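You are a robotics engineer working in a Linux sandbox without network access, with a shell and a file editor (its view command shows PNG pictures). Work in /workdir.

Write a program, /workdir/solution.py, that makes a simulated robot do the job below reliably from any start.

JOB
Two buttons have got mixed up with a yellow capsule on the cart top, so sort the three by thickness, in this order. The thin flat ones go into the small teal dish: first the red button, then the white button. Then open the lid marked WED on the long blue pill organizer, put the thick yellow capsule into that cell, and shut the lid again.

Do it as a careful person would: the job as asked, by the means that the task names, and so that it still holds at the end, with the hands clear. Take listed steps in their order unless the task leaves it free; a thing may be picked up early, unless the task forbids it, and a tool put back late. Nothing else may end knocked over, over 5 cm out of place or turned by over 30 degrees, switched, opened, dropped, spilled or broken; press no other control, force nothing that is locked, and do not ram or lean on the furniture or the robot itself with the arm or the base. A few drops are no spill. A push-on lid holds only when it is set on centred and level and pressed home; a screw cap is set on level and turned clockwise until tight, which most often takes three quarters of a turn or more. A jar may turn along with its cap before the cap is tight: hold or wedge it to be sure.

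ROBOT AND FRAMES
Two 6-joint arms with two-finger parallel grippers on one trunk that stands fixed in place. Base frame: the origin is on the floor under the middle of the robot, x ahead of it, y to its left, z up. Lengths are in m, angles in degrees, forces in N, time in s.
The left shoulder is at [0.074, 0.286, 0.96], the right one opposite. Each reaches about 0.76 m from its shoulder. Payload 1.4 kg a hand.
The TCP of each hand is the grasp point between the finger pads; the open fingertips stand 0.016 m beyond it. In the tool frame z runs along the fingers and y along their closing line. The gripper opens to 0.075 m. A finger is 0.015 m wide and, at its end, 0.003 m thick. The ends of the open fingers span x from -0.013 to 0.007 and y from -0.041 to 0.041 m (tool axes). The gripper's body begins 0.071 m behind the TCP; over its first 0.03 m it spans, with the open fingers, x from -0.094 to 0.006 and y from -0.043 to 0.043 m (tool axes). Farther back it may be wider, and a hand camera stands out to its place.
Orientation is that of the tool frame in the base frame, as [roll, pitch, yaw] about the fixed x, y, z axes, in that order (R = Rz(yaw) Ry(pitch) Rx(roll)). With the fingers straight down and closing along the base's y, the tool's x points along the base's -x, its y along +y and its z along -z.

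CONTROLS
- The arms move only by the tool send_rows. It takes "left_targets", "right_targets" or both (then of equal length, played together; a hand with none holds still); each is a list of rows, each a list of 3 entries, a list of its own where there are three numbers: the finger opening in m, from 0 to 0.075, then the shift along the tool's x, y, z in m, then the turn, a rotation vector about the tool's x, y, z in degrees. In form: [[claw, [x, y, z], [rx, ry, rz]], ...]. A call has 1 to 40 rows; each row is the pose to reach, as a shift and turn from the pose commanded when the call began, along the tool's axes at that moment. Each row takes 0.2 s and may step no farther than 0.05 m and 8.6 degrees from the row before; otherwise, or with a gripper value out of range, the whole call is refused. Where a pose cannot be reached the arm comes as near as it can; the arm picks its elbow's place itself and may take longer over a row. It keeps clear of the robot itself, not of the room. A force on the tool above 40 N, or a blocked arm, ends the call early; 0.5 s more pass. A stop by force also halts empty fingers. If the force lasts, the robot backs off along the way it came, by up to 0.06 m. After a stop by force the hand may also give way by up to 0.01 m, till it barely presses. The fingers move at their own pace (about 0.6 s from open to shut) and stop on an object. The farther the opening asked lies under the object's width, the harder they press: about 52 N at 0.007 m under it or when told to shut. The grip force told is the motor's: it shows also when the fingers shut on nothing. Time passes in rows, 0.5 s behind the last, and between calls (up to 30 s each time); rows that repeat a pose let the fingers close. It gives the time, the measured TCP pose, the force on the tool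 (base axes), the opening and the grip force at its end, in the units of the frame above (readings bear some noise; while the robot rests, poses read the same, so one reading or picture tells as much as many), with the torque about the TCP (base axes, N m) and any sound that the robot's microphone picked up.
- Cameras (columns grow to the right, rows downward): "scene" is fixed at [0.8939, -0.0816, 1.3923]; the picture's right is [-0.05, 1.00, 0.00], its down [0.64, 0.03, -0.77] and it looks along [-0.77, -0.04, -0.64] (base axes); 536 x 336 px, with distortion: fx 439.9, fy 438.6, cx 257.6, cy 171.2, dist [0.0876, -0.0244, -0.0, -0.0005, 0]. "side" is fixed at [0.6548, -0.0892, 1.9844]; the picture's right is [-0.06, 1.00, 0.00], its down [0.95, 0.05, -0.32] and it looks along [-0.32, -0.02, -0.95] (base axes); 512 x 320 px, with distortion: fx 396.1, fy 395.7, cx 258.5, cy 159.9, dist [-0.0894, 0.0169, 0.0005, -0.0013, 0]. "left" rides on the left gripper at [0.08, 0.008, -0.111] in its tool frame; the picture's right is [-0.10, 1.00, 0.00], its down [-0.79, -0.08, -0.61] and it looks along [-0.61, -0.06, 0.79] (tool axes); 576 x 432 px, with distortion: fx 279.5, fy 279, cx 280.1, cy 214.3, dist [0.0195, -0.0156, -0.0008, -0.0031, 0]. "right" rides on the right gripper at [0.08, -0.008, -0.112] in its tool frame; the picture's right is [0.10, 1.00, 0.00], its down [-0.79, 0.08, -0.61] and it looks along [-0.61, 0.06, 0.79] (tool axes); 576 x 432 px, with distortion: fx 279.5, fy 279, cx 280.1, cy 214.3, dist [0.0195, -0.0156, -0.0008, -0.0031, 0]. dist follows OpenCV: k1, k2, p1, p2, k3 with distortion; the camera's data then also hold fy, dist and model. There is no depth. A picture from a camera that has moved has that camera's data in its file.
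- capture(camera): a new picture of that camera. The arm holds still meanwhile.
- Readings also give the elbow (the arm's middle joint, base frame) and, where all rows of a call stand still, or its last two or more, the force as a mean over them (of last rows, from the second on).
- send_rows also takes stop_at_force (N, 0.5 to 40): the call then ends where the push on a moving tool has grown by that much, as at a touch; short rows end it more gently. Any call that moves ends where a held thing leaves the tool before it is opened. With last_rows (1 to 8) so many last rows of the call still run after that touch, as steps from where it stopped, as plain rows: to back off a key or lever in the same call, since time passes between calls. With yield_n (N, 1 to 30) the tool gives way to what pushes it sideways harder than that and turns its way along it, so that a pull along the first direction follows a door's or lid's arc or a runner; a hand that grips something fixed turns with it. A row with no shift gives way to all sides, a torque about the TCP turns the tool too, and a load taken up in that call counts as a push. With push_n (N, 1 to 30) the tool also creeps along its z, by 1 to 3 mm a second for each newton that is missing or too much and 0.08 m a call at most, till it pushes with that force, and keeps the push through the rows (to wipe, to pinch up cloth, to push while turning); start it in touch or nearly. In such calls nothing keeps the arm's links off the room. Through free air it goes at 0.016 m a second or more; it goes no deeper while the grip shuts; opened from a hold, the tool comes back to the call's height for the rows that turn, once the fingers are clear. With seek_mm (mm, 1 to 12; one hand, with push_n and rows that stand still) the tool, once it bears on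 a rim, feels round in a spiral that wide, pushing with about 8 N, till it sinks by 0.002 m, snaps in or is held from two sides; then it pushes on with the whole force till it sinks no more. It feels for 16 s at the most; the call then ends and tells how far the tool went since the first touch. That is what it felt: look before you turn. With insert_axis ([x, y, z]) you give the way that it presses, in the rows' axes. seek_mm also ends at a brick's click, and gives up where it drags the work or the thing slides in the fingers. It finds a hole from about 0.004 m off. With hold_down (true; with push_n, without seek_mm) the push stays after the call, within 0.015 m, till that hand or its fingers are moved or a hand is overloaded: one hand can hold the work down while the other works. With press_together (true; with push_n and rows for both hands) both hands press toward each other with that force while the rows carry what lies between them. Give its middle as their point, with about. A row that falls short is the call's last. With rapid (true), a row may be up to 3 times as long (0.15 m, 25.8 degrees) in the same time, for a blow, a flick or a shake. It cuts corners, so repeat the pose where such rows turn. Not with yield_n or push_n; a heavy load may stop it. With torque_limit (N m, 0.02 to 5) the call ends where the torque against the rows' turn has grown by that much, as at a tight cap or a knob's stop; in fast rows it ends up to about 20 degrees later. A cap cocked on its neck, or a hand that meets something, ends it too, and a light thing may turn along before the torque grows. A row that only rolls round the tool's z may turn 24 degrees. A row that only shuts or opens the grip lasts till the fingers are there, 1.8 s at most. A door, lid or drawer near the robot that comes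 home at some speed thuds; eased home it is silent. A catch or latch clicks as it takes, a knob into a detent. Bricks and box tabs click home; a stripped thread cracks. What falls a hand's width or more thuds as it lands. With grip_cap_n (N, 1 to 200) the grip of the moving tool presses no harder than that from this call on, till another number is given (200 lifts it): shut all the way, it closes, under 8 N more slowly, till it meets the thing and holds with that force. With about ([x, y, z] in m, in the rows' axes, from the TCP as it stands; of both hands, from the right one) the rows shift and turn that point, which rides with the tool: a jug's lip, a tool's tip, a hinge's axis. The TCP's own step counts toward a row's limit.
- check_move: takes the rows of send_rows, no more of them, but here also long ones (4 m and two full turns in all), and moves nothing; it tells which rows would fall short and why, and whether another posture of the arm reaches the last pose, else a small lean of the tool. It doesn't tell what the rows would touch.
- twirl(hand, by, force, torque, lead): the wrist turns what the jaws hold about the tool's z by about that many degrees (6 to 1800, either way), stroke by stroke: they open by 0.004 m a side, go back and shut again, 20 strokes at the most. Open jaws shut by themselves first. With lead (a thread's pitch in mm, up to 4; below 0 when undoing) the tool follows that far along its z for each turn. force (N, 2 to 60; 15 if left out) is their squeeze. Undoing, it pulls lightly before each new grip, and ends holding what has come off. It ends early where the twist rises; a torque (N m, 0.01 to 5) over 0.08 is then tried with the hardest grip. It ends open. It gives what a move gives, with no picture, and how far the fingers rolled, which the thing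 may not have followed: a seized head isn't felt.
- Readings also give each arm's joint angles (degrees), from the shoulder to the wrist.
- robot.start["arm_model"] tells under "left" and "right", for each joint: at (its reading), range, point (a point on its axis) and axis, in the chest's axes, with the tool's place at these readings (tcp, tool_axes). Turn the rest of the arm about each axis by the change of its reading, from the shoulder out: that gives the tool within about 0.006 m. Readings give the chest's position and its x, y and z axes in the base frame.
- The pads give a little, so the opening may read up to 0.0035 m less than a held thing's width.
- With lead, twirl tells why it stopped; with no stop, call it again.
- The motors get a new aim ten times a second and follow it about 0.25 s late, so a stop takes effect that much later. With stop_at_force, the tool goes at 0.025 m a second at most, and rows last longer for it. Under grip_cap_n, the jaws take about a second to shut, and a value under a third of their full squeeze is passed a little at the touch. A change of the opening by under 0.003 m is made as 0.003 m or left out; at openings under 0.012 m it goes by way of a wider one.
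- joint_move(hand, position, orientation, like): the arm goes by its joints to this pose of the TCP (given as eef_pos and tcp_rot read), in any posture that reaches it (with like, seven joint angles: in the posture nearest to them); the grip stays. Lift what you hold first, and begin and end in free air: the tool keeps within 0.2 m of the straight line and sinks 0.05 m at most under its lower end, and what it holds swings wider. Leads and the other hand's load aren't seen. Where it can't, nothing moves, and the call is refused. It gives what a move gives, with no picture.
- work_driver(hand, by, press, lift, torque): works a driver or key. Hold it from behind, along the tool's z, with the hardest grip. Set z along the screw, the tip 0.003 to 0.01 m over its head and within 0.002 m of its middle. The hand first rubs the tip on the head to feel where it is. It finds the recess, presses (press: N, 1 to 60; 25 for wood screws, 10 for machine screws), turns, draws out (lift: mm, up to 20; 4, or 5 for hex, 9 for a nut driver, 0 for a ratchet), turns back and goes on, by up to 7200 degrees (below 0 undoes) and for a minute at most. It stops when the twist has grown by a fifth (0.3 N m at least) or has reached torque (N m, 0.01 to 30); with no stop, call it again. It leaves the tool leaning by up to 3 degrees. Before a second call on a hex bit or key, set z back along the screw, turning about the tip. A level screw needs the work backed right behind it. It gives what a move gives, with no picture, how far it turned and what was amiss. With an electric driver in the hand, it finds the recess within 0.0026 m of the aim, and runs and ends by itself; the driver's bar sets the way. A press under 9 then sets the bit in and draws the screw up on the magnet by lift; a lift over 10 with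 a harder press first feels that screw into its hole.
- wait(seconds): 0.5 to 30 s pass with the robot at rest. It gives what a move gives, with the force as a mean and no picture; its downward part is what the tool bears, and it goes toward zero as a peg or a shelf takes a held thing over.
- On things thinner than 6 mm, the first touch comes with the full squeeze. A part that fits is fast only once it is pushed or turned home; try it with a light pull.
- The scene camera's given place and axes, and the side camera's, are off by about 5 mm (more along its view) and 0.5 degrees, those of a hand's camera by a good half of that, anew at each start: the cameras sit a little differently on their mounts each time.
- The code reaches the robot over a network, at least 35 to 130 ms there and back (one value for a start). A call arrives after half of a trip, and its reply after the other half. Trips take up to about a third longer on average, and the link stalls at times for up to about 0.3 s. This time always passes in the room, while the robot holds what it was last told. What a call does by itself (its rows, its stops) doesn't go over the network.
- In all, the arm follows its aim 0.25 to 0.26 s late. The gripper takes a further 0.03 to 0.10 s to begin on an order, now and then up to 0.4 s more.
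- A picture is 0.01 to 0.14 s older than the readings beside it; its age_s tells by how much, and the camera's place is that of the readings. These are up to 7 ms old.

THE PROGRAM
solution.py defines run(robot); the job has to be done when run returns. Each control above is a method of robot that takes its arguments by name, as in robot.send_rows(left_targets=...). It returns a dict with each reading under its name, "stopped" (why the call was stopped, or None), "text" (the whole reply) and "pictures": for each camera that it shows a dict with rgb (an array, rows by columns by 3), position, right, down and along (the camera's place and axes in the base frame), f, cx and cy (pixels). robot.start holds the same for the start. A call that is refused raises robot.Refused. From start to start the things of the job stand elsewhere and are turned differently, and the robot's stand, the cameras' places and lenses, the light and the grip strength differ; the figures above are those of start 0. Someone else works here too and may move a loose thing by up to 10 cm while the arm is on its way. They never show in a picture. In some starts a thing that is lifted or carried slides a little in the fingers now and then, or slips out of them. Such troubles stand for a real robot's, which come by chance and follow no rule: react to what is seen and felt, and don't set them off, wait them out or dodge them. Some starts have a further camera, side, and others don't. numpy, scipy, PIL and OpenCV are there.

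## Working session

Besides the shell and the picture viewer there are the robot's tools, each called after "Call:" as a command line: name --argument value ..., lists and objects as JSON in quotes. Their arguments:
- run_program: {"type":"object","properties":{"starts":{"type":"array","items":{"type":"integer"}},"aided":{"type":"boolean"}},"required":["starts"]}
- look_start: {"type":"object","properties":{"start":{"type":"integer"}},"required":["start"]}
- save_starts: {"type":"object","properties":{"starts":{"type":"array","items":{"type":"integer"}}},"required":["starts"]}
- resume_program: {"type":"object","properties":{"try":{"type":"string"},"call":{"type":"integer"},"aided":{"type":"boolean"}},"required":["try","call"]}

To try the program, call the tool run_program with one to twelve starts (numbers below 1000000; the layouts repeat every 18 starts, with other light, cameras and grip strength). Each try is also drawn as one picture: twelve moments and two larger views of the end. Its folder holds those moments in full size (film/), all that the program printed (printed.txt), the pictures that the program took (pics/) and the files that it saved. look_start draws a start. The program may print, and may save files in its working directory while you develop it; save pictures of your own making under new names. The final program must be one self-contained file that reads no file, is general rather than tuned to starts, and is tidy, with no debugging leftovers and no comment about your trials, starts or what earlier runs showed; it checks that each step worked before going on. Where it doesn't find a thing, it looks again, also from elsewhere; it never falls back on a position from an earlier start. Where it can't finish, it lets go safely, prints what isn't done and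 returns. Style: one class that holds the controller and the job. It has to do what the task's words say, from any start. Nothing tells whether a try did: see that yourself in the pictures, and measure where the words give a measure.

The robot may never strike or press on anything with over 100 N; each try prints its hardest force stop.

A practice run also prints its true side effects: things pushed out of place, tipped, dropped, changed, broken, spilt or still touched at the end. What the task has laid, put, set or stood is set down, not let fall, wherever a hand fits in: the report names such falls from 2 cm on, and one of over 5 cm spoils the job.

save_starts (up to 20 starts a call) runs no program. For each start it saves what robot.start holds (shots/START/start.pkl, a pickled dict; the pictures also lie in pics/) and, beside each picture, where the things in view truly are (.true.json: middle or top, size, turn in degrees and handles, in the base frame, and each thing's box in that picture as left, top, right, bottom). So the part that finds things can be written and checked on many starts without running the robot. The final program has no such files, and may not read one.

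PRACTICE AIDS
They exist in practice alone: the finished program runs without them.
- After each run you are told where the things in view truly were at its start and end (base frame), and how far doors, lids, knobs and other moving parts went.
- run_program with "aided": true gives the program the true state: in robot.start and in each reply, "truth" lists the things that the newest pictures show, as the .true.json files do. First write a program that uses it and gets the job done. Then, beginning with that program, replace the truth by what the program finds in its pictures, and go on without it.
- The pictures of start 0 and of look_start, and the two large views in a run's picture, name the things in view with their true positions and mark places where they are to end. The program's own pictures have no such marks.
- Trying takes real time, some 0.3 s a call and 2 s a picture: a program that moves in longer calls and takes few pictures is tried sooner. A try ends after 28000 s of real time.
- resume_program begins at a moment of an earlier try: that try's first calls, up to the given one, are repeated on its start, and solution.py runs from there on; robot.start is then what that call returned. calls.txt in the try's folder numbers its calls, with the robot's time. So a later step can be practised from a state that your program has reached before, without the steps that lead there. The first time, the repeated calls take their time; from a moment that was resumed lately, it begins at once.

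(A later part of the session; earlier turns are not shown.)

```bash
cd /workdir && cat src/b_vision.py
```

```text
    # ---- Seeing ----

    def make_view(self, camera, picture):
        """A picture with its colours sorted and its camera where it is believed to be."""
        axes = np.array([picture["right"], picture["down"], picture["along"]], float).T
        view = SimpleNamespace(
            camera=camera, rgb=picture["rgb"].astype(np.float32), focal=picture["f"],
            matrix=np.array([[picture["f"], 0, picture["cx"]],
                             [0, picture.get("fy", picture["f"]), picture["cy"]], [0, 0, 1]], float),
            dist=np.array(picture.get("dist", np.zeros(5)), float),
            read_axes=Rotation.from_matrix(axes).as_matrix(),
            pivot=np.array(picture["position"], float), tool=np.eye(3), error=self.error[camera],
            found={}, anchored=False)
        if camera in HANDS:
            arm = self.arms[camera]
            view.tool = view.read_axes @ arm.camera_axes.T
            view.pivot = view.pivot - view.tool @ arm.camera_given
        view.masks, view.scores = colours(view.rgb)
        view.clear = ~self.own_fingers(view)
        view.position, view.axes = self.camera_pose(view, self.error[camera])
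        return view

    def own_fingers(self, view):
        """A generous mask of the gripper in its own camera's picture."""
        mask = np.zeros(view.rgb.shape[:2], np.uint8)
        if view.camera not in HANDS:
            return mask > 0
        arm, gap = self.arms[view.camera], self.reading[view.camera + "_finger_gap"]
        lens = SimpleNamespace(matrix=view.matrix, dist=view.dist, position=arm.camera_place, axes=arm.camera_axes)
        parts = finger_solids(gap, FINGER[:2]) + finger_solids(gap, FINGER[1:])
        for part in parts + [box((-0.094, 0.0), (-0.06, 0.06), (-0.071, -0.09))]:
            cv2.fillConvexPoly(mask, cv2.convexHull(to_pixels(lens, part).astype(np.int32)), 1)
        margin = 5 if arm.calibrated else 21
        return cv2.dilate(mask, np.ones((margin, margin))) > 0

    def camera_pose(self, view, error):
        """The camera's pose if its readings are off by this shift (mm) and turn."""
        tilt = from_vector(error[3:])
        lever = view.tool @ self.arms[view.camera].camera_place if view.camera in HANDS else np.zeros(3)
        return view.pivot + error[:3] / 1000 + tilt @ lever, tilt @ view.read_axes

    def floor_under(self, name, place):
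        return self.top + (DISH_FLOOR if name in SMALL and self.in_dish(place) else 0.0)

    def in_dish(self, place):
        return DISH in self.things and np.hypot(*(place[:2] - self.things[DISH][:2])) < 0.042

    def solids(self, name, place, floor):
        """A thing's convex parts at a place (x, y, yaw)."""
        parts = organizer_solids(self.cell_y, self.lid_angle) if name == ORGANIZER else [SOLIDS[name]]
        spin = from_vector(place[2] * UP)
        return [part @ spin.T + [place[0], place[1], floor] for part in parts]

    def blobs(self, view, name, least_area):
        """Masks of the patches of a thing's colour within reach and near its last place, largest first."""
        count, labels, stats, middles = cv2.connectedComponentsWithStats(view.masks[name].astype(np.uint8))
        spots = on_level(view, to_rays(view, middles), self.top)
        return [labels == k for k in np.argsort(-stats[:, cv2.CC_STAT_AREA])
                if k and stats[k, cv2.CC_STAT_AREA] >= least_area
                and 0.2 < spots[k, 0] < 0.8 and abs(spots[k, 1]) < 0.55 and self.moved(name, spots[k]) < 0.27]

    def moved(self, name, place):
        """How far a place is from where a thing was last seen."""
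        return np.hypot(*(place[:2] - self.things.get(name, place)[:2]))

    def fit_alone(self, view, name, seen, guess, freedom):
        """Fit one thing to what is seen of it. Its size may differ by the freedom, as if it lay
        at another height. Gives its place, that size, the rim's misfit and the fit's cost."""
        floor = self.floor_under(name, guess)

        def errors(values):
            middle = np.array([values[0] / 1000, values[1] / 1000, floor])
            solids = [middle + (solid - middle) * (1 + values[3] / 100)
                      for solid in self.solids(name, [middle[0], middle[1], values[2]], floor)]
            return misfit(view, seen, solids, view.position, view.axes)

        def residuals(values, width):
            return np.r_[soften(np.concatenate(errors(values)), width),
                         values[3] / (100 * freedom), (values[2] - guess[2]) / 100]

        values = np.r_[guess[:2] * 1000, guess[2], 0.0]
        for width in (20.0, 1.5):
            fit = least_squares(residuals, values, args=(width,), xtol=1e-5, ftol=1e-4, max_nfev=25)
            values = fit.x
        error, along = np.abs(errors(values)[0]), np.r_[8 * turn("z", values[2])[:2, 1], 0, 0]
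        slid = np.minimum(np.abs(errors(values + along)[0]), np.abs(errors(values - along)[0]))
        return SimpleNamespace(place=np.r_[values[:2] / 1000, values[2]], size=1 + values[3] / 100, seen=seen,
                               error=error, cost=fit.cost, at_ends=((error < 1.5) & (slid > 2)).sum())

    def perimeter(self, view, name, place):
        solid = np.concatenate(self.solids(name, place, self.floor_under(name, place)))
        hull = silhouette(solid, view.position, view.axes)
        return np.linalg.norm(np.roll(hull, 1, 0) - hull, axis=1).sum() * view.focal

    def trace_organizer(self, view):
        """What is seen of the organizer, and its blue pixels as points at the height of its lids."""
        blobs = self.blobs(view, ORGANIZER, 120)
        if not blobs:
            return None, None
        spots = [on_level(view, to_rays(view, np.argwhere(b)[::5, ::-1]), self.top + 0.02)[:, :2]
                 for b in blobs]
        near = [k for k, s in enumerate(spots) if np.hypot(*(s.mean(0) - spots[0].mean(0))) < 0.25]
        core = np.any([blobs[k] for k in near], 0)
        reach = 0.025 * view.focal / np.linalg.norm(view.position - [*spots[0].mean(0), self.top])
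        walls = view.masks["bluish"] & view.clear & ~view.masks[DISH] & ~view.masks[RED]
        walls &= ndimage.distance_transform_edt(~core) < reach
        mask = ndimage.binary_propagation(core, mask=core | ndimage.binary_opening(walls))
        rim = trace(mask, view.scores[ORGANIZER], view.masks["wood"] & view.clear)[::2]
        if len(rim) < 40:
            return None, None
        return evidence(view, rim, core), np.concatenate([spots[k] for k in near])

    def find_organizer(self, view):
        """Fit the organizer from where it last was, or anew if that is clearly better."""
        seen, spots = self.trace_organizer(view)
        if not seen:
            return None
        corners = cv2.boxPoints(cv2.minAreaRect(spots.astype(np.float32)))
        side = max(corners[1] - corners[0], corners[2] - corners[1], key=np.linalg.norm)
        guess = np.r_[corners.mean(0), np.degrees(np.arctan2(side[1], side[0])) % 180 - 90]
        fit = self.fit_alone(view, ORGANIZER, seen, guess, 0.01)
        if ORGANIZER in self.things:
            unmoved = self.fit_alone(view, ORGANIZER, seen, self.things[ORGANIZER], 0.01)
            fit = unmoved if unmoved.cost < 1.1 * fit.cost + 10 else fit
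        view.anchored = fit.at_ends > 8
        if not view.anchored:
            if ORGANIZER not in self.things:
                return None
            fit.place = self.things[ORGANIZER]
        return fit if np.percentile(fit.error, 60) < 4 else None

    def find_dish(self, view):
        blobs = self.blobs(view, DISH, 150)
        if not blobs:
            return None
        rim = trace(blobs[0], view.scores[DISH], view.masks["wood"] & view.clear)[::2]
        if len(rim) < 15:
            return None
        seen = evidence(view, rim, blobs[0])
        guess = np.r_[on_level(view, seen[1], self.top + DISH_HEIGHT).mean(0)[:2], 0]
        fit = self.fit_alone(view, DISH, seen, guess, 0.02)
        share = 2 * (fit.error < 2).sum() / self.perimeter(view, DISH, fit.place)
        return fit if share > 0.3 and abs(fit.size - 1) < 0.15 else None

    def spots_that_stand_out(self, view, name, score):
        """Points on the cart top where a thing's score peaks, with the scores in and around each."""
        middle = self.things[ORGANIZER]
        xs = np.arange(middle[0] - 0.24, middle[0] + 0.22, 0.0015)
        ys = np.arange(middle[1] - 0.45, middle[1] + 0.35, 0.0015)
        points = grid(xs, ys, self.top + 0.004)
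        flat = cv2.GaussianBlur(sample(view, np.maximum(score, -15), points), (0, 0), 1.2)
        span = 13 if name == CAPSULE else 23
        around = np.max([cv2.morphologyEx(flat, cv2.MORPH_OPEN, line) for line in LINES], 0)
        allowed = view.masks[RED] if name == RED else ~(view.masks[RED] | view.masks[ORGANIZER])
        lids = cv2.morphologyEx(view.masks[ORGANIZER].astype(np.uint8), cv2.MORPH_CLOSE, np.ones((9, 9)))
        rise = cv2.GaussianBlur(flat - around, (0, 0), span / 9)
        rise *= sample(view, allowed & (lids == 0), points) > 0.5
        peaks = np.argwhere((rise == ndimage.maximum_filter(rise, span)) & (rise > 8))
        peaks = sorted(map(tuple, peaks), key=lambda p: -rise[p])[:8]
        return [(points[p], flat[p], around[p]) for p in peaks]

    def find_small(self, view, name):
        """Look for a small thing by its colour's strength, and by its share, which shadows leave alone."""
        strength = cv2.GaussianBlur(view.scores[name], (0, 0), 0.8)
        share = 180 * strength / (cv2.GaussianBlur(view.rgb.max(2), (0, 0), 0.8) + 35)
        fits = [self.fit_small(view, name, smooth, *spot)
                for smooth in (strength, share) for spot in self.spots_that_stand_out(view, name, smooth)]
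        return max(filter(None, fits), key=lambda fit: fit.merit, default=None)

    def fit_small(self, view, name, smooth, point, inside, outside):
        """The fit to a spot's outline, if that has the colour, size and shape of a small thing."""
        column, row = np.round(to_pixels(view, point)).astype(int)
        radius = 0.0125 * view.focal / ((point - view.position) @ view.axes[:, 2])
        rows, columns = np.ogrid[:smooth.shape[0], :smooth.shape[1]]
        distance = np.hypot(rows - row, columns - column)
        window, pale = distance < 2.2 * radius + 3, view.rgb.min(2)
        if not (window & (distance > 1.3 * radius)).any():
            return None
        glints = 1.2 * (name != WHITE) * np.maximum(pale - np.percentile(pale[window & (distance > 1.3 * radius)], 92), 0)
        score, smooth = view.scores[name] + glints, smooth + cv2.GaussianBlur(glints, (0, 0), 0.8)
        mask = ndimage.binary_fill_holes((smooth > (inside + outside) / 2) & window)
        labels = cv2.connectedComponents(mask.astype(np.uint8), connectivity=4)[1]
        label = ndimage.map_coordinates(labels, [[row], [column]], order=0)[0]
        mask = labels == label
        if not label or not self.has_colour(name, view.rgb[mask].mean(0)):
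            return None
        backdrop = view.masks["wood"] | view.masks[DISH] | (name != WHITE) & (pale > 100)
        rim = trace(mask, score, backdrop, np.clip(radius / 7, 1.5, 2.5))
        if len(rim) < 10:
            return None
        spots = on_level(view, to_rays(view, np.argwhere(mask)[:, ::-1]), point[2])[:, :2]
        lengthwise = np.linalg.eigh(np.cov(spots.T))[1][:, 1]
        guess = np.r_[spots.mean(0), np.degrees(np.arctan2(lengthwise[1], lengthwise[0]))]
        fit = self.fit_alone(view, name, evidence(view, rim, mask), guess, 0.03)
        good = fit.error < 0.6 + radius / 40
        share = min(1.0, 1.1 * good.sum() / self.perimeter(view, name, fit.place))
        fit.merit = np.sqrt(inside - outside) * share * good.mean()
        view.debug.append((name, fit.place, fit.size, share, good.mean(), inside - outside))
        return fit if share > 0.42 and good.mean() > 0.6 and abs(fit.size - 1) < 0.15 and fit.merit > 1.6 else None

    @staticmethod
    def has_colour(name, rgb):
        red, green, blue = rgb
        if name == WHITE:
            return rgb.min() > 0.62 * rgb.max() and rgb.min() > 40
        if name == CAPSULE:
            return 0.52 * red < green < 1.05 * red and blue < 0.62 * green
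        return green < 0.55 * red

    def adjust(self, view, found, doubt):
        """Fit the camera's error and the found things' places together to their outlines.
        A thing far from where it was last seen counts as moved. Grazing views tell less."""
        grazing = view.position[2] < self.top + 0.1
        floors = [self.floor_under(name, fit.place) for name, fit in found.items()]
        scale = np.array([1000, 1000, 1])
        before = self.error[view.camera]

        def residuals(values, width):
            position, axes = self.camera_pose(view, values[:6])
            parts = [(values[:6] - before) / np.repeat(doubt, 3)]
            for (name, fit), floor, place in zip(found.items(), floors, values[6:].reshape(-1, 3)):
                error = misfit(view, fit.seen, self.solids(name, place / scale, floor), position, axes)
                trust = {ORGANIZER: 5 if grazing else 15, CAPSULE: 1.5}.get(name, 4)
                parts.append(soften(np.concatenate(error), width) * trust / np.sqrt(len(error[0])))
                shift = place - self.things.get(name, fit.place) * scale
                parts.append(soften(shift[:2] / 3, 2 * width) * (name in self.things))
                if name == ORGANIZER:
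                    parts.append([soften(shift[2], 1.5), 0.0 if view.anchored else 10 * shift[1]])
                else:
                    parts.append([(place[2] - fit.place[2]) / 100])
            return np.concatenate(parts)

        values = np.r_[view.error, np.concatenate([fit.place * scale for fit in found.values()])]
        for width in (4.0, 0.8):
            values = least_squares(residuals, values, args=(width,), xtol=1e-5, ftol=1e-4, max_nfev=20).x
        view.error = values[:6]
        view.position, view.axes = self.camera_pose(view, view.error)
        for fit, place in zip(found.values(), values[6:].reshape(-1, 3)):
            fit.place = place / scale

    def measure(self, view, names):
        """Update the camera's error and the places of the big things and these small ones."""
        view.debug = []
        doubt = (3.0, 1.0) if view.camera in self.aligned else (10.0, 4.0)
        if view.camera not in HANDS:
            doubt = (4.0, 0.4)
        found = {ORGANIZER: self.find_organizer(view), DISH: self.find_dish(view)}
        found = {name: fit for name, fit in found.items() if fit and self.moved(name, fit.place) < 0.2}
        if found:
            self.adjust(view, found, doubt)
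        if ORGANIZER in found:
            self.things.setdefault(ORGANIZER, found[ORGANIZER].place)
            self.aligned.add(view.camera)
        if ORGANIZER in self.things:
            found.update({name: fit for name in names if (fit := self.find_small(view, name))})
        if found:
            self.adjust(view, found, doubt)
        self.error[view.camera], view.found = view.error, found
        self.things.update({name: fit.place for name, fit in found.items()})
        if ORGANIZER in found:
            self.measure_room(view)
        return view

    def measure_lid(self, view):
        """Take the lid's angle from the organizer's outline. A lid that is just ajar looks shut."""
        def cost(angle):
            self.lid_angle = angle
            solids = self.solids(ORGANIZER, self.things[ORGANIZER], self.top)
            error = np.concatenate(misfit(view, view.found[ORGANIZER].seen, solids, view.position, view.axes))
            return (soften(error, 2.0) ** 2).sum() + 30 * (angle > 0)

        self.lid_angle = min([0, *range(30, 113, 2)], key=cost)

    def read_labels(self, view):
        """Find the WED cell by matching the row of labels with the days of the week.
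        Tells whether they could be read."""
        cells, across = CELL_PITCH * np.arange(3, -4, -1), np.arange(0.018, -0.018, -0.0005)
        lids = [sample(view, view.rgb[..., 0], self.on_organizer(grid(across, y + across, LID_TOP))) for y in cells]
        match = np.array([[cv2.matchTemplate(lid, lettering(day), cv2.TM_CCOEFF_NORMED).max() for lid in lids]
                          for day in DAYS])
        weeks = sorted((np.trace(np.roll(match, -first, 0)), first) for first in range(7))
        if weeks[-1][0] < weeks[-2][0] + 0.5:
            return False
        self.cell_y = cells[DAYS.index("WED") - weeks[-1][1]]
        return True

    def cell_is_filled(self, view):
        """Whether a patch of the capsule's colour shows in the open cell."""
        points = grid(np.arange(-0.024, 0.024, 0.001), self.cell_y + np.arange(-0.015, 0.0151, 0.001), 0.012)
        red, green, blue = np.moveaxis(sample(view, view.rgb, self.on_organizer(points)), -1, 0)
        view.yellow = ((red + green) / 2 > 1.3 * blue + 4).sum()
        return ORGANIZER in view.found and view.yellow > 60

    def measure_room(self, view):
        """Note how far to the left the cart top is seen to be bare. Mirrored wood looks darker."""
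        x, y, _ = self.things[ORGANIZER]
        ys = y + np.arange(0, 0.43, 0.003)
        wood = sample(view, view.masks["wood"] * view.rgb[..., 0], grid(x + np.arange(0, 0.14, 0.005), ys, self.top))
        bare = (wood > 0.72 * np.percentile(wood[:, ys < y + BODY[1]], 85)).mean(0) > 0.2
        self.free_to = max(self.free_to, ys[np.argmin(np.r_[(bare | (ys < y + BODY[1] + 0.01))[:-1], False])])

    def measure_top(self, view):
        """Take the cart top's height from how long the organizer looks."""
        fit = self.find_organizer(view)
        if fit:
            size = self.fit_alone(view, ORGANIZER, fit.seen, fit.place, 1.0).size
            self.top = view.position[2] - (view.position[2] - self.top) / size

    def calibrate_camera(self, view):
        """Find the hand camera's true place on the hand from the open fingertips' outlines."""
        arm = self.arms[view.camera]
        tips = finger_solids(arm.gap, FINGER[:2])
        red, _, blue = np.moveaxis(view.rgb, -1, 0)
        lit = 2 * red - blue
        tool = SimpleNamespace(matrix=view.matrix, dist=view.dist, position=arm.camera_place, axes=arm.camera_axes)
        outlines = []
        for tip in tips:
            end, root = to_pixels(tool, [tip[:4].mean(0), tip[4:].mean(0)])
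            window = np.zeros(lit.shape, np.uint8)
            cv2.circle(window, tuple(int(v) for v in end), 55, 1, -1)
            smooth = cv2.GaussianBlur(lit, (0, 0), 0.8)
            level = np.percentile(smooth[window > 0], [4, 60])
            mask = (smooth < level @ [0.6, 0.4]) & ~view.masks[ORGANIZER] & ~view.masks[DISH] & (window > 0)
            labels = cv2.connectedComponents(cv2.morphologyEx(mask.astype(np.uint8), cv2.MORPH_OPEN, np.ones((2, 2))))[1]
            under = labels[int(root[1]), int(root[0]) - 12:int(root[0]) + 13]
            if not under.any():
                return
            mask = mask & ndimage.binary_dilation(labels == np.bincount(under[under > 0]).argmax())
            rim = trace(mask, -lit, view.masks["wood"] & (smooth > level.mean()))
            rim = rim[np.linalg.norm(rim - end, axis=1) < 45]
            if len(rim) < 40:
                return
            outlines.append(rim[rim[:, 1] < rim[:, 1].min() + 28])
        rays = [to_rays(view, rim) for rim in outlines]

        def errors(shift):
            return [outline_error(r, [tip], arm.camera_given + shift / 1000, arm.camera_axes) * view.focal
                    for r, tip in zip(rays, tips)]

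        shift = np.zeros(3)
        for width in (8.0, 0.8):
            shift = least_squares(lambda s: np.r_[soften(np.concatenate(errors(s)), width), s / 5], shift).x
        view.tipdebug = (shift, [(len(e), (np.abs(e) < 1).mean()) for e in errors(shift)], rays)
        if all((np.abs(e) < 1).sum() > 42 for e in errors(shift)) and np.abs(shift).max() < 12:
            arm.camera_place, arm.calibrated = arm.camera_given + shift / 1000, True
```

```bash
cd /workdir && cat src/d_plan.py src/dev.py exp/all.py; cat mkres.py; cat summ.sh; sed -n '/^def run/,$p' solution.py; ls exp
```

```text
    # ---- Planning ----

    def reach(self, hand, pose):
        """Joint angles for a true pose, and the degrees that they have to spare (below 0: out of reach)."""
        arm, (position, tool) = self.arms[hand], self.as_read(hand, pose)
        angles = self.inverse(hand, (position, tool), np.r_[arm.angles[:-1], 0.0])
        reached = self.forward(hand, angles)
        miss = 1000 * np.linalg.norm(reached[0] - position) + np.linalg.norm(to_vector(reached[1] @ tool.T))
        return angles, min(np.abs(angles[:, None] - arm.limits).min(), angles[ELBOW] - LEAST_BEND) - miss

    def clearance(self, pose, gap, ignored):
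        """How far a hand keeps from the things, and its body from the cart top."""
        points = hand_points(gap) @ pose[1].T + pose[0]
        room = [points[hand_points(gap)[:, 2] < -0.03, 2] - self.top]
        for name, place in self.things.items():
            if name in ignored:
                continue
            local = (points - [*place[:2], self.floor_under(name, place)]) @ from_vector(place[2] * UP)
            if name == ORGANIZER:
                on_lid = (local - [HINGE_X, self.cell_y, HINGE_Z]) @ turn("y", self.lid_angle)
                room.append(box_distance(local, [HINGE_X - LID_LENGTH, -BODY[1], -1], [*BODY[:2], LID_TOP]))
                room.append(box_distance(on_lid, [-LID_LENGTH, -LID_WIDTH / 2, 0], [0, LID_WIDTH / 2, 0]))
            elif name == DISH:
                upright = np.c_[np.hypot(local[:, 0], local[:, 1]), local[:, 2]]
                room.append(box_distance(upright, [DISH_FOOT + 0.006, -1], [DISH_RADIUS, DISH_HEIGHT]))
            else:
                room.append(box_distance(local, np.r_[SOLIDS[name].min(0)[:2], -1], SOLIDS[name].max(0)))
        return min(distances.min() for distances in room)

    def crowding(self, pose, gap):
        """How far a hand comes into the zone around whatever stands on the left of the cart top."""
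        if ORGANIZER not in self.things:
            return 0.0
        points = hand_points(gap) @ pose[1].T + pose[0]
        outside = np.c_[self.things[ORGANIZER][0] - 0.1 - points[:, 0], self.free_to - points[:, 1]]
        return max(0.055 - box_distance(outside, -np.inf, 0.0).min(), 0.0)

    def choose(self, hand, options, ignored=(), spare=8.0):
        """The option whose pose the hand reaches with the most room and at the least cost."""
        for option in options:
            option.room = self.clearance(option.pose, option.gap, ignored)
            option.merit = 1000 * min(option.room, 0.012) - 250 * self.crowding(option.pose, option.gap) - option.cost
        best = None
        for option in sorted(options, key=lambda o: -o.merit):
            if option.room < -0.002 or best and option.merit <= best.merit:
                continue
            left_over = self.reach(hand, option.pose)[1]
            option.merit -= max(spare - left_over, 0)
            option.left_over = left_over
            if left_over > 2 and (not best or option.merit > best.merit):
                best = option
        return best

    def travel(self, hand, goal, height=0.05, ignored=()):
        """Go up, across and down to a true pose, by the lowest way that keeps clear."""
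        start, first, last = self.pose(hand), self.joint_angles(hand), self.reach(hand, goal)[0]
        tilt, gap = from_vector(self.error[hand][3:]), self.arms[hand].gap
        shares = np.linspace(0, 1, 13)
        spins = [tilt @ self.forward(hand, first + share * (last - first))[1] for share in shares]
        tips = [pose[0] + pose[1] @ TIP for pose in (start, goal)]
        best, best_merit = None, -np.inf
        for rise, pull in product((0, 0.02, 0.05, 0.08), (0, 0.04, 0.08)):
            way = tips[0] + np.outer(shares, tips[1] - tips[0]) - np.outer(np.sin(np.pi * shares), [pull, 0, 0])
            way[:, 2] = np.maximum(way[:, 2], self.top + height + rise)
            poses = [tip_pose(*pair) for pair in zip(way, spins)]
            rooms = [min(self.clearance(p, gap, ignored), 0.012) - 0.25 * self.crowding(p, gap) for p in poses]
            merit = sum(rooms) - 0.1 * rise - 0.15 * pull
            if merit > best_merit:
                best, best_merit = poses, merit
        return self.glide(hand, best + [goal], 0.12)

    def plan_grasp(self, hand, name):
        """A pose with the fingertips on the cart top on either side of a small thing,
        if possible unlike those that have just failed."""
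        x, y, yaw = self.things[name]
        point = np.array([x, y, self.floor_under(name, self.things[name])])
        headings = [(heading, 0) for heading in range(-150, 151, 15)]
        if name == CAPSULE:
            headings = [((yaw + skew + flip + 180) % 360 - 180, skew)
                        for skew in (0, -12, 12, -24, 24, -36, 36) for flip in (0, 180)]
        gaps = (0.034, 0.024) if name == CAPSULE else (0.046, 0.036)
        options = [SimpleNamespace(name=name, hand=hand, gap=gap, heading=heading, lean=lean,
                                   pose=tip_pose(point, hand_axes(heading, lean)),
                                   cost=0.15 * abs(lean - 12) + 0.02 * abs(heading) + 0.006 * skew ** 2 + 2 * (gap < gaps[0]))
                   for (heading, skew), lean, gap in product(headings, (-6, 3, 12, 20, 28, 36), gaps)]
        for option, failed in product(options, self.tried):
            option.cost += 4 * (abs(option.heading - failed.heading) + abs(option.lean - failed.lean) < 14)
        return self.choose(hand, options, ignored=[name])

    def plan_dish(self, grasp):
        """A pose with the fingertips on the dish's floor, beside what lies there already."""
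        middle = np.r_[self.things[DISH][:2], self.top + DISH_FLOOR]
        options = []
        for heading, lean, ahead in product(range(-60, 91, 15), (3, 12, 20, 28, 36, 44), (-0.015, 0.015)):
            point = middle + turn("z", heading) @ [ahead, 0, 0]
            overlap = sum(max(0.029 - np.hypot(*(place - point)[:2]), 0)
                          for name, place in self.things.items() if name in SMALL)
            options.append(SimpleNamespace(
                gap=0.034, heading=heading, pose=tip_pose(point, hand_axes(heading, lean)),
                cost=0.15 * abs(lean - grasp.lean) + 0.02 * abs(heading - grasp.heading) + 1000 * overlap))
        return self.choose(grasp.hand, options, spare=22)

    def plan_aside(self, grasp):
        """A free place before the organizer that both hands reach, and where the lid's catch stays in reach."""
        heading, options = self.things[ORGANIZER][2], []
        for y, lean in product((-0.12, -0.09, -0.065, 0.045, 0.07), (12, 20, 28, 36)):
            point = self.on_organizer([-0.068, self.cell_y + y, 0])
            options.append(SimpleNamespace(
                gap=grasp.gap, heading=heading, pose=tip_pose(point, hand_axes(heading, lean)),
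                cost=0.15 * abs(lean - grasp.lean) + 100 * max(abs(point[1]) - 0.1, 0) + 10 * abs(y)))
        return self.choose(grasp.hand, options, ignored=[grasp.name])

    def plan_at_cell(self, hand, point, gap, poses, ignored=(ORGANIZER,), spare=8.0, tip=TIP):
        """Tool axes for work at a point reckoned from the cell, out of (heading, lean, roll, cost)."""
        options = [SimpleNamespace(gap=gap, axes=hand_axes(*pose[:3]), cost=pose[3]) for pose in poses]
        for option in options:
            option.pose = self.at_cell(point, option, tip)
        return self.choose(hand, options, ignored, spare)

    def plan_cell(self, grasp):
        """The hand leans far enough to keep its sloping fingers off the open lid."""
        return self.plan_at_cell(grasp.hand, [0, 0, 0.013], 0.01,
                                 [(0, lean, 0, 0.3 * lean) for lean in range(22, 39, 2)], (ORGANIZER, CAPSULE), 15)

import pickle, time
_print = print
LOG = []
def print(*a):
    line = ' '.join(map(str, a)); LOG.append(line)
    if __name__ == '__main__' and 'sys' in globals() or line.startswith(('Stopped', 'KEYS')): _print(line)
np.set_printoptions(precision=1, suppress=True, linewidth=200)
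KEY = {RED: 'button', WHITE: 'button', CAPSULE: 'capsule', DISH: 'dish', ORGANIZER: 'organizer'}
def rays_px(v,r): return cv2.projectPoints(np.c_[r,np.ones(len(r))],np.zeros(3),np.zeros(3),v.matrix,v.dist)[0].reshape(-1,2)
def overlay(c,v,sc=2,gamma=0.7,title=''):
    im=(255*(np.clip(v.rgb,0,255)/255)**gamma).astype(np.uint8)[:,:,::-1]
    im=cv2.resize(im,None,fx=sc,fy=sc,interpolation=cv2.INTER_CUBIC)
    P=lambda px:np.round(((px+.5)*sc-.5)*16).astype(np.int32)
    for n,p in c.things.items():
        for s in c.solids(n,p,c.floor_under(n,p)):
            h=silhouette(s,v.position,v.axes)
            if np.abs(h).max()<1.7: cv2.polylines(im,[P(rays_px(v,h))],True,(0,255,0) if n in v.found else (255,255,255),1,cv2.LINE_AA,4)
    R=[f.seen[0] for f in v.found.values()]+list(getattr(v,'tipdebug',[0,0,[]])[2])
    if v.camera in HANDS:
        a=c.arms[v.camera]
        for s in finger_solids(c.reading[v.camera+'_finger_gap'],FINGER[:2]):
            cv2.polylines(im,[P(rays_px(v,silhouette(s,a.camera_place,a.camera_axes)))],True,(255,255,0),1,cv2.LINE_AA,4)
    for r in R:
        for p in P(rays_px(v,r)): cv2.circle(im,tuple(map(int,p)),14,(255,0,255),-1,cv2.LINE_AA,4)
    cv2.putText(im,title,(4,40),0,1,(0,255,255),2)
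    return im

class Spy:
    def __init__(s, robot):
        s.r, s.start, s.Refused, s.n, s.truth = robot, robot.start, robot.Refused, 0, robot.start.get('truth') or []
        s.keys = set(); s.known = {}
    def __getattr__(s, k):
        def f(**kw):
            s.n += 1
            o = getattr(s.r, k)(**kw)
            s.truth = o.get('truth') or s.truth
            for t in o.get('truth') or []:
                if 'centre' in t and t['name'].endswith(('button', 'capsule', 'dish', 'organizer')):
                    old = s.known.setdefault(t['name'], [])
                    if not any(np.hypot(*np.subtract(p, t['centre'])[:2]) < 0.006 for p in old):
                        old.append(t['centre']); print(f'   #{s.n} AT', t['name'], t['centre'], t['yaw'])
            extra = [l for l in o['text'].split('\n') if l and not l.startswith(('left', 'right', 'time_s', 'chest', 'stops so far')) or 'reach' in l]
            if k != 'capture' and (extra or o['stopped']): print(f'   #{s.n} |', '' if o['stopped'] else extra, str(o['stopped'] or '')[:90], o.get('heard') or '')
            s.keys |= set(o)
            return o
        return f

class Dev(PillSorter):
    def __init__(self, robot):
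        self.shots, self.moves = [], []
        super().__init__(Spy(robot))
    def true(self, key):
        return [t for t in self.robot.truth if t['name'].endswith(key)]
    def state(self):
        o, l = self.true('organizer'), self.true('wednesday lid')
        others = [(t['name'].split()[-2], t['now']) for t in self.true('day lid') if 'wednes' not in t['name'] and abs(t['now']) > 0.5]
        return f"org {[(t['centre'], t['yaw'], t['tilt']) for t in o]} lid {[t['now'] for t in l]} {others or ''}"
    def make_view(self, camera, picture):
        v = super().make_view(camera, picture); v.picture = picture
        return v
    def measure(self, view, *a, **k):
        import copy
        before = copy.deepcopy({k: v for k, v in self.__dict__.items() if k not in ('robot', 'shots', 'reading', 'moves')})
        before['reading'] = {k: v for k, v in self.reading.items() if k not in ('pictures', 'truth')}
        v = super().measure(view, *a, **k)
        n = self.robot.n
        self.shots.append((n, v.camera, v.picture, before, self.robot.truth, a))
        line = f'#{n} look {v.camera} err {self.error[v.camera]} {"A" if v.anchored else ""}'
        off = np.zeros(2)
        o = self.true('organizer')
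        if o and ORGANIZER in self.things: off = (self.things[ORGANIZER][:2] - o[0]['centre'][:2]) * 1000
        for name in v.found:
            T = self.true(KEY[name]); line += f' {name[:3]}'
            if T:
                t = min(T, key=lambda t: np.hypot(*(self.things[name][:2] - t['centre'][:2])))
                line += f"{(self.things[name][:2] - t['centre'][:2]) * 1000 - off * (name != ORGANIZER)}"
            else: line += f'{self.things[name] * [1000, 1000, 1]}'
        if hasattr(v, 'tipdebug'): line += f' tips {v.tipdebug[0]} {self.arms[v.camera].calibrated}'
        print(line)
        cv2.imwrite(f'o{n:03d}_{v.camera}.jpg', overlay(self, v, title=f'{n} {v.camera}'))
        return v
    def choose(self, hand, options, *a, **k):
        b = super().choose(hand, options, *a, **k)
        print('   plan', hand, b and {k: (round(float(v), 3) if np.isscalar(v) and not isinstance(v, str) else v) for k, v in vars(b).items() if k not in ('pose', 'hand', 'cost', 'axes')}, b and f'lean {np.degrees(np.arccos(-b.pose[1][2,2])):.0f} head {np.degrees(np.arctan2(b.pose[1][1,2],b.pose[1][0,2])):.0f}')
        return b
    def measure_lid(self, view):
        super().measure_lid(view); print('   LID', self.lid_angle, self.state())
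    def cell_is_filled(self, view):
        r = super().cell_is_filled(view); print('   FILLED', r, view.yellow, [(t['centre'], t['yaw']) for t in self.true('capsule')]); return r
    def bear(self, hand, force, **k):
        ok = super().bear(hand, force, **k)
        print(f"#{self.robot.n} bear {hand} {force} F {self.reading[hand+'_force']} tip {(self.tip(hand)-self.on_organizer(np.zeros(3)))*1000}", self.state())
        return ok
    def glide(self, hand, poses, *a, **k):
        ok = super().glide(hand, poses, *a, **k)
        p, R = self.pose(hand)
        print(f"#{self.robot.n} t={self.reading['time_s']} {hand} tip to {(poses[-1][0]+poses[-1][1]@TIP-self.top*UP)*1000} miss {(p-poses[-1][0])*1000} {np.linalg.norm(to_vector(R@poses[-1][1].T)):.1f}deg F {self.reading[hand+'_force']} {'' if ok else 'NOT OK'}")
        return ok
    def send(self, hand, aims, **k):
        ok = super().send(hand, aims, **k)
        q = self.joint_angles(hand); qa = self.inverse(hand, self.arms[hand].aim, q)
        J = self.forward(hand, q)[2]
        self.moves.append((self.robot.n, hand, qa, q, np.array(self.reading[hand+'_joint angles']), np.r_[self.reading[hand+'_force'], self.reading[hand+'_ft_torque']], J, self.arms[hand].rising.copy()))
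        return ok
    def grip(self, hand, *a, **k):
        r = super().grip(hand, *a, **k)
        print(f"#{self.robot.n} {hand} grip {a} -> {self.reading[hand+'_finger_gap']} {self.reading[hand+'_grasp_force']}", f'tip {self.in_organizer(self.tip(hand))*1000}' if ORGANIZER in self.things else '', self.state() if hand == 'left' else '')
        return r
    def relax(self, hand):
        super().relax(hand); print(f"#{self.robot.n} relax {hand} F {self.reading[hand+'_force']}", self.state())
    def dump(self):
        open('log.txt', 'w').write('\n'.join(LOG) + '\n')
        pickle.dump((self.robot.start, self.shots, self.moves), open('shots.pkl', 'wb'))
for _n in 'survey sort_button pick_up put_in_dish set_aside open_lid hold_organizer undo_catch swing_lid fill_cell put_in_cell lower_lid press_lid shut_lid'.split():
    def _f(self, *a, _n=_n, **k):
        print(f'== {_n}', *[x for x in a if isinstance(x, (str, float))], f'#{self.robot.n}')
        return getattr(PillSorter, _n)(self, *a, **k)
    setattr(Dev, _n, _f)
def run(robot):
    c = Dev(robot)
    try: job(c)
    finally:
        c.dump(); print('KEYS', 'calls', c.robot.n, 'cpu', round(time.process_time()))
def job(c):
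    c.work()
# mkres.py run(s start) n exp/x.py : solution.py that continues from the look at call n (resume_program try, call=n)
exec(open('rp.py').read().split("if __name__")[0])
import base64,os,zlib
S,shots,M=load(sys.argv[1]); before=[s for s in shots if s[0]==int(sys.argv[2])][-1][3]
blob=base64.b64encode(zlib.compress(pickle.dumps(before))).decode()
open('/tmp/res.py','w').write(f'''
import base64, zlib
def run(robot):
    c = Dev.__new__(Dev); c.shots, c.moves, c.robot = [], [], Spy(robot); c.robot.n = {sys.argv[2]}
    c.__dict__.update(pickle.loads(zlib.decompress(base64.b64decode("{blob}"))))
    c.reading.update({{k: v for k, v in robot.start.items() if k != "pictures"}})
    try: job(c)
    finally: c.dump(); print('KEYS', 'calls', c.robot.n)
''')
os.system(f'./build.sh src/dev.py /tmp/res.py {sys.argv[3]}')
#!/bin/sh
# summ.sh RUN : short digest of each start's log
for d in runs/$1_start*; do echo "--- $d: $(grep -c '== pick_up' $d/log.txt) picks, $(grep -c '== undo' $d/log.txt) catches, $(grep -c '== press_lid' $d/log.txt) presses"; grep -E " \| |NOT OK|Stopped|LID|FILLED|\('(thurs|tues|fri|mon)day" $d/log.txt | cut -c1-170 | sed 's/the commanded pose.*//' | head -${2:-12}; done
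def run(robot):
    now = [robot.start['time_s']]
    def g(gap, cap=200.0, rows=3):
        r = robot.send_rows(left_targets=[[gap, [0,0,0], [0,0,0]]] * rows, grip_cap_n=cap)
        dt, now[0] = r['time_s'] - now[0], r['time_s']
        return round(r['left_finger_gap'] * 1000, 1), r['left_grasp_force'], round(dt, 1), r['stopped']
    for t in (0.0098, 0.0093, 0.009, 0.0085):
        line = []
        for k in range(8):
            o = g(0.0135 + 0.00025 * k); s = g(t)
            line.append(f"{o[0]}>{s[0]}/{s[1]}N/{s[2]}s{'!' if s[3] else ''}")
        print(t, ' '.join(line))
all.py
e1.py
e10.py
e11.py
e2.py
e20.py
e3.py
e4.py
e5.py
e6.py
e7.py
e8.py
e9.py
kin.py
lib.py
r1.py
show.py
```

```bash
cd /workdir && ls runs | tr '\n' ' '; ls runs/018_start2 runs/038_start19; cat runs/038_start19/printed.txt; for r in 019 020 021 022 023 036 037; do for d in runs/${r}_start*; do echo "-- $d"; head -c 1500 $d/printed.txt; done; done
```

```text
002_start0 003_start0 006_start0 007_start0 008_start0 009_start0 010_start1 011_start1 012_start1 012_start3 012_start6 012_start9 013_start6 013_start9 014_start9 015_start9 016_start9 017_start9 018_start2 018_start9 019_start0 019_start7 020_start7 021_start7 022_start0 023_start0 024_start0 024_start1 024_start2 024_start3 025_start1 026_start1 027_start2 027_start4 027_start5 027_start6 028_start4 029_start10 029_start11 029_start12 029_start13 029_start7 029_start8 030_start7 031_start7 032_start7 033_start10 033_start14 033_start15 033_start16 033_start17 033_start7 033_start8 034_start10 034_start14 034_start15 034_start16 034_start7 035_start14 035_start19 035_start27 035_start28 035_start30 035_start33 036_start19 037_start19 038_start19 runs/018_start2:
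calls.txt
film
film.png
o000_scene.jpg
o003_right.jpg
o006_right.jpg
o008_right.jpg
o011_right.jpg
o013_right.jpg
o016_right.jpg
o018_right.jpg
o029_right.jpg
o035_right.jpg
o037_right.jpg
o040_right.jpg
o042_right.jpg
o052_right.jpg
o060_right.jpg
o063_left.jpg
o066_left.jpg
o068_left.jpg
o070_left.jpg
o073_left.jpg
o077_left.jpg
o095_left.jpg
o097_left.jpg
o103_left.jpg
o108_left.jpg
o132_left.jpg
o138_left.jpg
o144_left.jpg
o169_left.jpg
o171_left.jpg
o174_left.jpg
o177_left.jpg
o186_left.jpg
o189_left.jpg
o198_left.jpg
o200_left.jpg
o203_left.jpg
pics
printed.txt
shots.pkl
solution.py

runs/038_start19:
calls.txt
film
film.png
printed.txt
solution.py
0.0098 14.4>9.2/2.3N/1.3s 14.3>10.2/0.0N/1.3s 14.1>10.2/0.1N/1.3s 14.3>10.2/0.1N/1.3s 14.3>10.2/0.1N/1.4s 15.1>10.2/0.0N/1.4s 15.1>10.2/0.0N/1.2s 15.1>10.2/0.0N/1.6s
0.0093 13.0>10.0/0.1N/1.2s 14.1>10.0/0.0N/1.1s 14.1>10.0/0.0N/1.1s 14.1>10.0/0.0N/1.3s 14.1>10.0/0.0N/1.3s 15.1>10.0/0.0N/1.4s 15.1>10.0/0.0N/1.3s 15.0>10.0/0.0N/1.3s
0.009 13.0>8.7/3.7N/1.4s 13.7>9.2/0.1N/1.6s 14.1>8.3/0.2N/1.4s 14.3>8.5/0.0N/1.2s 14.5>9.2/0.3N/1.4s 15.1>8.3/0.1N/1.2s 15.3>8.5/0.1N/1.1s 15.6>9.2/0.2N/1.3s
0.0085 13.0>8.3/0.8N/1.3s 13.2>8.5/0.1N/1.3s 14.5>9.0/0.1N/1.3s 13.9>8.1/1.0N/1.3s 13.9>8.3/0.2N/1.4s 15.1>8.4/0.3N/1.4s 15.3>8.7/0.1N/1.4s 15.6>9.2/0.1N/1.1s
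-- runs/019_start0
== survey #0
#0 look scene err [-0.  0. -0.  0. -0. -0.] A org[ 16.4 -10.8] dis[-1.3 -0.3]
#1 t=6.9 left tip to [260. 280. 150.] miss [ 0.4 -0.2 -1.3] 0.5deg F [0.3, -0.6, 1.6] 
   plan right {'gap': 0.075, 'room': 0.1, 'merit': 12.0, 'left_over': 15.935} lean 10 head 0
#2 t=11.3 right tip to [416.4 -37.6 120. ] miss [ 0.9 -0.2  2.2] 0.5deg F [-1.8, -2.9, 0.0] 
#3 look right err [ 20.5 -17.4  -7.5  -2.2   2.1   2.2] A org[15.4 -9.9] dis[-1.2 -0.6] cap[0.8 0.5]
#4 right grip (0.075,) -> 0.075 0.1 tip [-48.1 -19.  114.6] 
   plan right {'gap': 0.075, 'room': 0.042, 'merit': 12.0, 'left_over': 51.65} lean 25 head 0
#5 t=17.6 right tip to [475. -97.  70.] miss [-3.  -0.1 -2.6] 0.8deg F [3.3, 2.7, -0.3] 
#6 look right err [ 16.2 -16.7  -7.7  -2.7   2.7   2.2] A org[ 19.1 -10.1] dis[-2.5 -0.9] tips [-6.1  0.8  4.6] True
#7 t=25.5 right tip to [ 260. -280.  150.] miss [0.7 0.7 1.9] 0.6deg F [1.3, 1.1, 0.7] 
   plan left {'gap': 0.075, 'room': 0.1, 'merit': 10.5, 'left_over': 8.053} lean 15 head 0
#9 t=35.1 left tip to [419.1 -36.6 120. ] miss [ 0.2 -0.7  7.2] 0.7deg F [-3.0, 3.2, -0.8] 
#10 look left err [ 9.5 -1.5  1.1  0.6  0.7  0.3] A org[ 17.4 -10.3] dis[-1.1 -0.9] red[-0.8  1.7] whi[-0.9 -0.2] cap[-0.   1.4] tips [ 3.7  3.3 -4.3] False
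#11 left grip (0.075,) -> 0.075 0.1 tip [-58.5  -1.7 128.1] org [([0.47, -0.027, 0.812], -90.0, 0)] lid [-0.0] 
   plan left {'gap': 0.075, 'room': 0.042, 'merit': 12.0, 'left_over': 27.087} lean 25 head 0
#12 t=41.3 left tip to [477.4 -37.4  70.-- runs/019_start7
== survey #0
#0 look scene err [ 0.  -0.   0.  -0.1  0.   0. ] A org[3.  3.7] dis[-2.   0.4]
#1 t=6.1 left tip to [260. 280. 150.] miss [-0.7  0.8 -1.5] 0.5deg F [-2.1, -0.2, -1.4] 
   plan right {'gap': 0.075, 'room': 0.1, 'merit': 6.819, 'left_over': 4.319} lean 25 head 0
#2 t=11.5 right tip to [431.  74. 120.] miss [-1.6 -2.2  1.2] 0.4deg F [-3.1, -4.5, -0.7] 
#3 look right err [-4.7 14.2  8.7  4.3 -2.  -0.7] A org[3.4 2.3] tips [ 2.6 -0.5  2. ] True
#4 right grip (0.075,) -> 0.075 0.1 tip [-76.3  14.6 130.1] 
   plan right {'gap': 0.075, 'room': 0.042, 'merit': 12.0, 'left_over': 16.601} lean 25 head 0
#5 t=17.4 right tip to [491.3  12.3  70. ] miss [-2.6 -1.7 -6.8] 0.9deg F [-4.3, -2.2, 0.4] 
#6 look right err [-4.5 13.2  8.2  4.  -2.8 -0.6] A org[3.2 3.3]
#8 t=28.9 right tip to [ 260. -280.  150.] miss [5.  0.3 7.3] 1.5deg F [1.7, 2.0, 0.6] 
   plan left {'gap': 0.075, 'room': 0.1, 'merit': 12.0, 'left_over': 17.106} lean 10 head 0
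#9 t=36.1 left tip to [431.2  73.5 120. ] miss [ 0.6 -0.6  2.7] 0.7deg F [-4.5, 3.8, -1.5] 
#10 look left err [ 1.6  6.9  2.9  3.8 -0.9 -2.2] A org[2.5 4.3] dis[-0.9 -2.2] red[-0.5  0.8] whi[-0.6 -1.3]
#11 left grip (0.075,) -> 0.075 0.0 tip [-66.7   5.9 125.8] org [([0.498, 0.07, 0.812], -90.0, 0)] lid [-0.0] 
   plan left {'gap': 0.075, 'room': 0.042, 'merit': 12.0, 'left_over': 45.802} lean 25 head 0
#12 t=42.3 left tip to [490.5  74.3  70. ] miss [-0.9 -4.2  0.5] 0.3deg F [-1.6, -0.8, 1.7] 
#13 look left err [ 0.9  5.7  2.7  4.2 -1.1 -1.8-- runs/020_start7
0.009 3 [(9.2, 0.6), (9.2, 0.4), (9.2, 0.4)]
0.009 3 [(8.6, 5.0), (8.4, 4.9), (8.4, 5.3)]
0.009 3 [(8.4, 7.3), (8.8, 3.1), (8.8, 3.4)]
0.009 3 [(8.1, 8.8), (8.6, 5.0), (8.6, 5.3)]
0.0085 3 [(8.6, 5.2), (8.6, 4.7), (8.6, 4.6)]
0.0085 3 [(8.4, 7.2), (8.4, 6.9), (8.4, 7.0)]
0.0085 3 [(8.4, 7.3), (8.4, 7.3), (8.4, 6.9)]
0.0085 3 [(8.1, 8.2), (8.4, 5.7), (8.4, 6.8)]
0.008 3 [(8.1, 8.5), (8.1, 8.6), (8.1, 8.5)]
0.008 3 [(8.1, 9.9), (8.1, 9.5), (8.1, 9.9)]
0.008 3 [(8.1, 10.3), (8.4, 6.2), (8.4, 5.8)]
0.008 3 [(8.1, 9.6, 'STOP'), (8.1, 9.1), (8.1, 9.5)]
0.009 3 [(8.1, 9.9), (8.8, 3.8), (8.8, 3.5)]
0.009 3 [(7.0, 17.8), (8.4, 1.9), (8.4, 1.9)]
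-- runs/021_start7
(13.2, 0.5) 0.009 [(8.8, 2.8), (8.8, 2.4)]
(13.9, 0.0) 0.009 [(12.1, 0.1), (8.6, 1.6)]
(13.6, 0.2) 0.009 [(9.2, 0.2), (9.2, 0.2)]
(13.2, 0.0) 0.009 [(8.8, 1.9), (8.6, 1.5)]
(13.6, 0.0) 0.009 [(9.2, 0.4), (9.2, 0.2)]
(13.2, 0.0) 0.009 [(8.8, 1.3), (8.8, 1.2)]
(13.6, 0.0) 0.009 [(9.5, 0.6), (9.5, 0.2)]
(13.2, 0.0) 0.009 [(8.8, 0.2), (8.8, 0.6)]
(13.6, 0.1) 0.0085 [(9.5, 0.3), (9.5, 0.3)]
(13.4, 0.0) 0.0085 [(8.1, 2.1), (8.8, 0.1)]
(13.9, 0.2) 0.0085 [(7.9, 1.5), (7.9, 1.1)]
(13.9, 0.1) 0.0085 [(7.9, 1.4), (7.9, 1.3)]
(13.9, 0.0) 0.0085 [(7.9, 0.9), (7.9, 0.8)]
(13.9, 0.1) 0.0085 [(7.9, 1.4), (7.9, 1.0)]
(13.9, 0.0) 0.0085 [(7.9, 1.3), (7.9, 1.6)]
(13.9, 0.1) 0.0085 [(7.7, 1.7), (7.7, 1.6)]
(23.5, 0.1) 0.009 [(9.2, 0.1), (9.2, 0.1)]
(24.0, 0.1) 0.009 [(9.9, 0.0), (9.9, 0.1)]
(23.8, 0.0) 0.009 [(9.2, 0.1), (9.2, 0.0)]
(24.0, 0.0) 0.009 [(8.1, 0.4), (8.1, 0.3)]
(24.0, 0.0) 0.009 [(9.7, 0.1), (9.7, 0.0)]
(23.3, 0.1) 0.009 [(8.8, 0.4), (8.8, 0.1)]
(23.5, 0.1) 0.0085 [(9.2, 0.1), (9.2, 0.1)]
(24.2, 0.1) 0.0085 [(8.1, 0.2), (8.1, 0.0)]
(24.2, 0.0) 0.0085 [(8.4, 0.7), (8.4, 1.0)]
(24.2, 0.1) 0.0085 [(8.1, 0.0), (8.1, 0.1)]
(24.0, 0.0) 0.0085 [(8.6, 3.4), (8.6, 3.0)]
(23.3, 0.1) 0.0085 [(8.8, 0.1), (8.8, 0.0)]
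-- runs/022_start0
0.0085 3 [(6.8, 24.3), (9.3, 0.0), (9.3, 0.2)]
0.0085 3 [(8.7, 0.1), (8.7, 0.3), (8.7, 0.2)]
0.0085 3 [(8.2, 2.5), (8.2, 1.5), (8.2, 2.6)]
0.0085 3 [(8.6, 1.6), (8.4, 1.0), (8.4, 1.5)]
0.0085 3 [(8.9, 0.0), (8.9, 0.0), (8.9, 0.1)]
0.0085 3 [(8.2, 2.8), (8.2, 2.6), (8.2, 2.7)]
0.0085 1 [(8.6, 1.5), (8.6, 1.5), (8.6, 0.9)]
0.0085 1 [(8.9, 0.1), (8.9, 0.0), (8.9, 0.1)]
0.0085 1 [(8.4, 1.9), (8.4, 1.3), (8.4, 1.8)]
0.0085 1 [(8.7, 0.7), (8.7, 0.9), (8.7, 0.4)]
0.0085 1 [(6.7, 21.1), (6.8, 21.0), (8.0, 3.8)]
0.0085 5 [(9.9, 0.1), (9.9, 0.0), (9.9, 0.1)]
0.0085 5 [(8.2, 3.0), (8.2, 2.5), (8.2, 2.9)]
0.0085 5 [(8.4, 1.7), (8.4, 1.6), (8.4, 1.4)]
0.0085 5 [(7.2, 12.8), (8.7, 0.9), (8.7, 0.4)]
0.0085 5 [(8.0, 3.0), (8.0, 2.9), (8.0, 3.2)]
0.0085 5 [(8.6, 1.7), (8.6, 1.9), (8.6, 1.5)]
0.0085 7.5 [(6.8, 22.8), (8.0, 2.2), (8.0, 2.6)]
0.0085 7.5 [(8.2, 0.8), (8.2, 1.1), (8.2, 1.8)]
0.0085 7.5 [(8.6, 0.0), (8.6, 0.6), (8.6, 0.5)]
0.0085 7.5 [(7.8, 3.6), (7.8, 3.9), (7.8, 3.9)]
0.0085 7.5 [(8.2, 2.2), (8.2, 2.7), (8.2, 2.3)]
0.0085 7.5 [(8.4, 1.0), (8.4, 0.2), (8.4, 0.5)]
-- runs/023_start0
(15.0, 0.0) 0.0085 7 [(8.7, 3.5), (8.7, 4.0)]
(14.6, 0.0) 0.0085 7 [(8.0, 13.6), (8.7, 3.3)]
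(14.8, 0.0) 0.0085 7 [(8.2, 13.6), (8.9, 2.7)]
(14.8, 0.0) 0.0085 7 [(8.2, 13.2), (8.4, 7.2)]
(14.4, 0.0) 0.0085 7 [(8.0, 17.2), (8.7, 4.1)]
(14.6, 0.1) 0.0085 7 [(8.2, 14.7), (8.9, 3.2)]
(14.8, 0.1) 0.0085 7 [(8.2, 13.1), (8.9, 2.8)]
(14.8, 0.1) 0.0085 7 [(8.2, 13.3), (8.9, 3.1)]
(14.8, 0.1) 0.0085 7 [(8.2, 11.7), (8.9, 3.1)]
(14.8, 0.2) 0.0085 7 [(8.2, 12.6), (8.9, 3.9)]
(14.8, 0.0) 0.0085 3 [(8.2, 13.0), (8.9, 3.5)]
(14.8, 0.0) 0.0085 3 [(8.2, 12.1), (8.9, 2.7)]
(14.8, 0.1) 0.0085 3 [(8.2, 12.0), (8.9, 2.8)]
(14.8, 0.0) 0.0085 3 [(8.7, 4.9), (8.7, 4.4)]
(14.6, 0.0) 0.0085 3 [(8.2, 15.2), (8.4, 9.0)]
(14.3, 0.2) 0.0085 3 [(7.8, 16.4), (8.6, 4.5)]
(14.4, 0.0) 0.0085 3 [(8.0, 15.8), (8.7, 3.6)]
(14.8, 0.0) 0.0085 3 [(8.2, 12.7), (8.4, 7.5)]
(11.2, 0.0) 0.0084 7 [(8.4, 8.4), (8.4, 8.4)]
(11.2, 0.0) 0.0084 7 [(8.4, 9.0), (8.9, 3.0)]
(12.0, 0.1) 0.0084 7 [(8.7, 4.2), (8.7, 4.3)]
(11.8, 0.0) 0.0084 7 [(8.6, 5.9), (8.6, 5.9)]
(11.6, 0.0) 0.0084 7 [(8.4, 6.9), (8.4, 7.5)]
(11.2, 0.2) 0.0084 7 [(6.7, 23.0, 'STOP'), (9.3, 0.0)]
(11.4, 0.1) 0.0084 7 [(7.6, 4.9), (7.6, 4.8)]
(11.6, 0.1) 0.0084 7 [(8.0, 3.3), (8.0, 3.5)]
(12.0, 0.0) 0.0084 7 [(8.4, 2.5), (8.4, 2.3)]
(11.2, 0.1) 0.0084 7 [(12.5, 1.1), (9.3, 0.1)]
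-- runs/036_start19
start 0.0144
0.0085 (9.2 0.1) (14.1 0.0)
0.0085 (7.6 0.9) (14.5 0.0)
0.0085 (8.9 0.1) (14.9 0.1)
0.0085 (7.6 0.1) (14.7 0.1)
0.0085 (9.2 0.1) (14.1 0.1)
0.0085 (10.0 0.1) (14.1 0.0)
0.0095 (10.0 0.1) (15.1 0.0)
0.0095 (10.6 0.0) (15.8 0.1)
0.0079 (9.5 0.0) (13.3 0.1)
0.0079 (8.9 0.1) (13.8 0.1)
0.0079 (7.3 1.4) (14.3 0.1)
0.0085 (7.9 0.1) (13.9 0.1)
0.0085 (10.0 0.0) (15.0 0.0)
0.0085 (8.5 0.2) (14.5 0.0)
free 7.0 ['(10.0 0.0)', '(7.9 0.0)', '(10.0 0.0)', '(10.0 0.0)', '(10.0 0.0)', '(10.0 0.1)', '(10.0 0.1)', '(10.0 0.1)', '(7.9 0.0)', '(7.9 0.1)']
free 200.0 ['(7.9 0.0)', '(7.9 0.0)', '(7.9 0.0)', '(7.8 0.2)', '(7.5 0.0)', '(9.0 0.0)', '(8.1 0.1)', '(8.1 0.0)', '(8.3 0.1)', '(8.5 0.0)']
-- runs/037_start19
```

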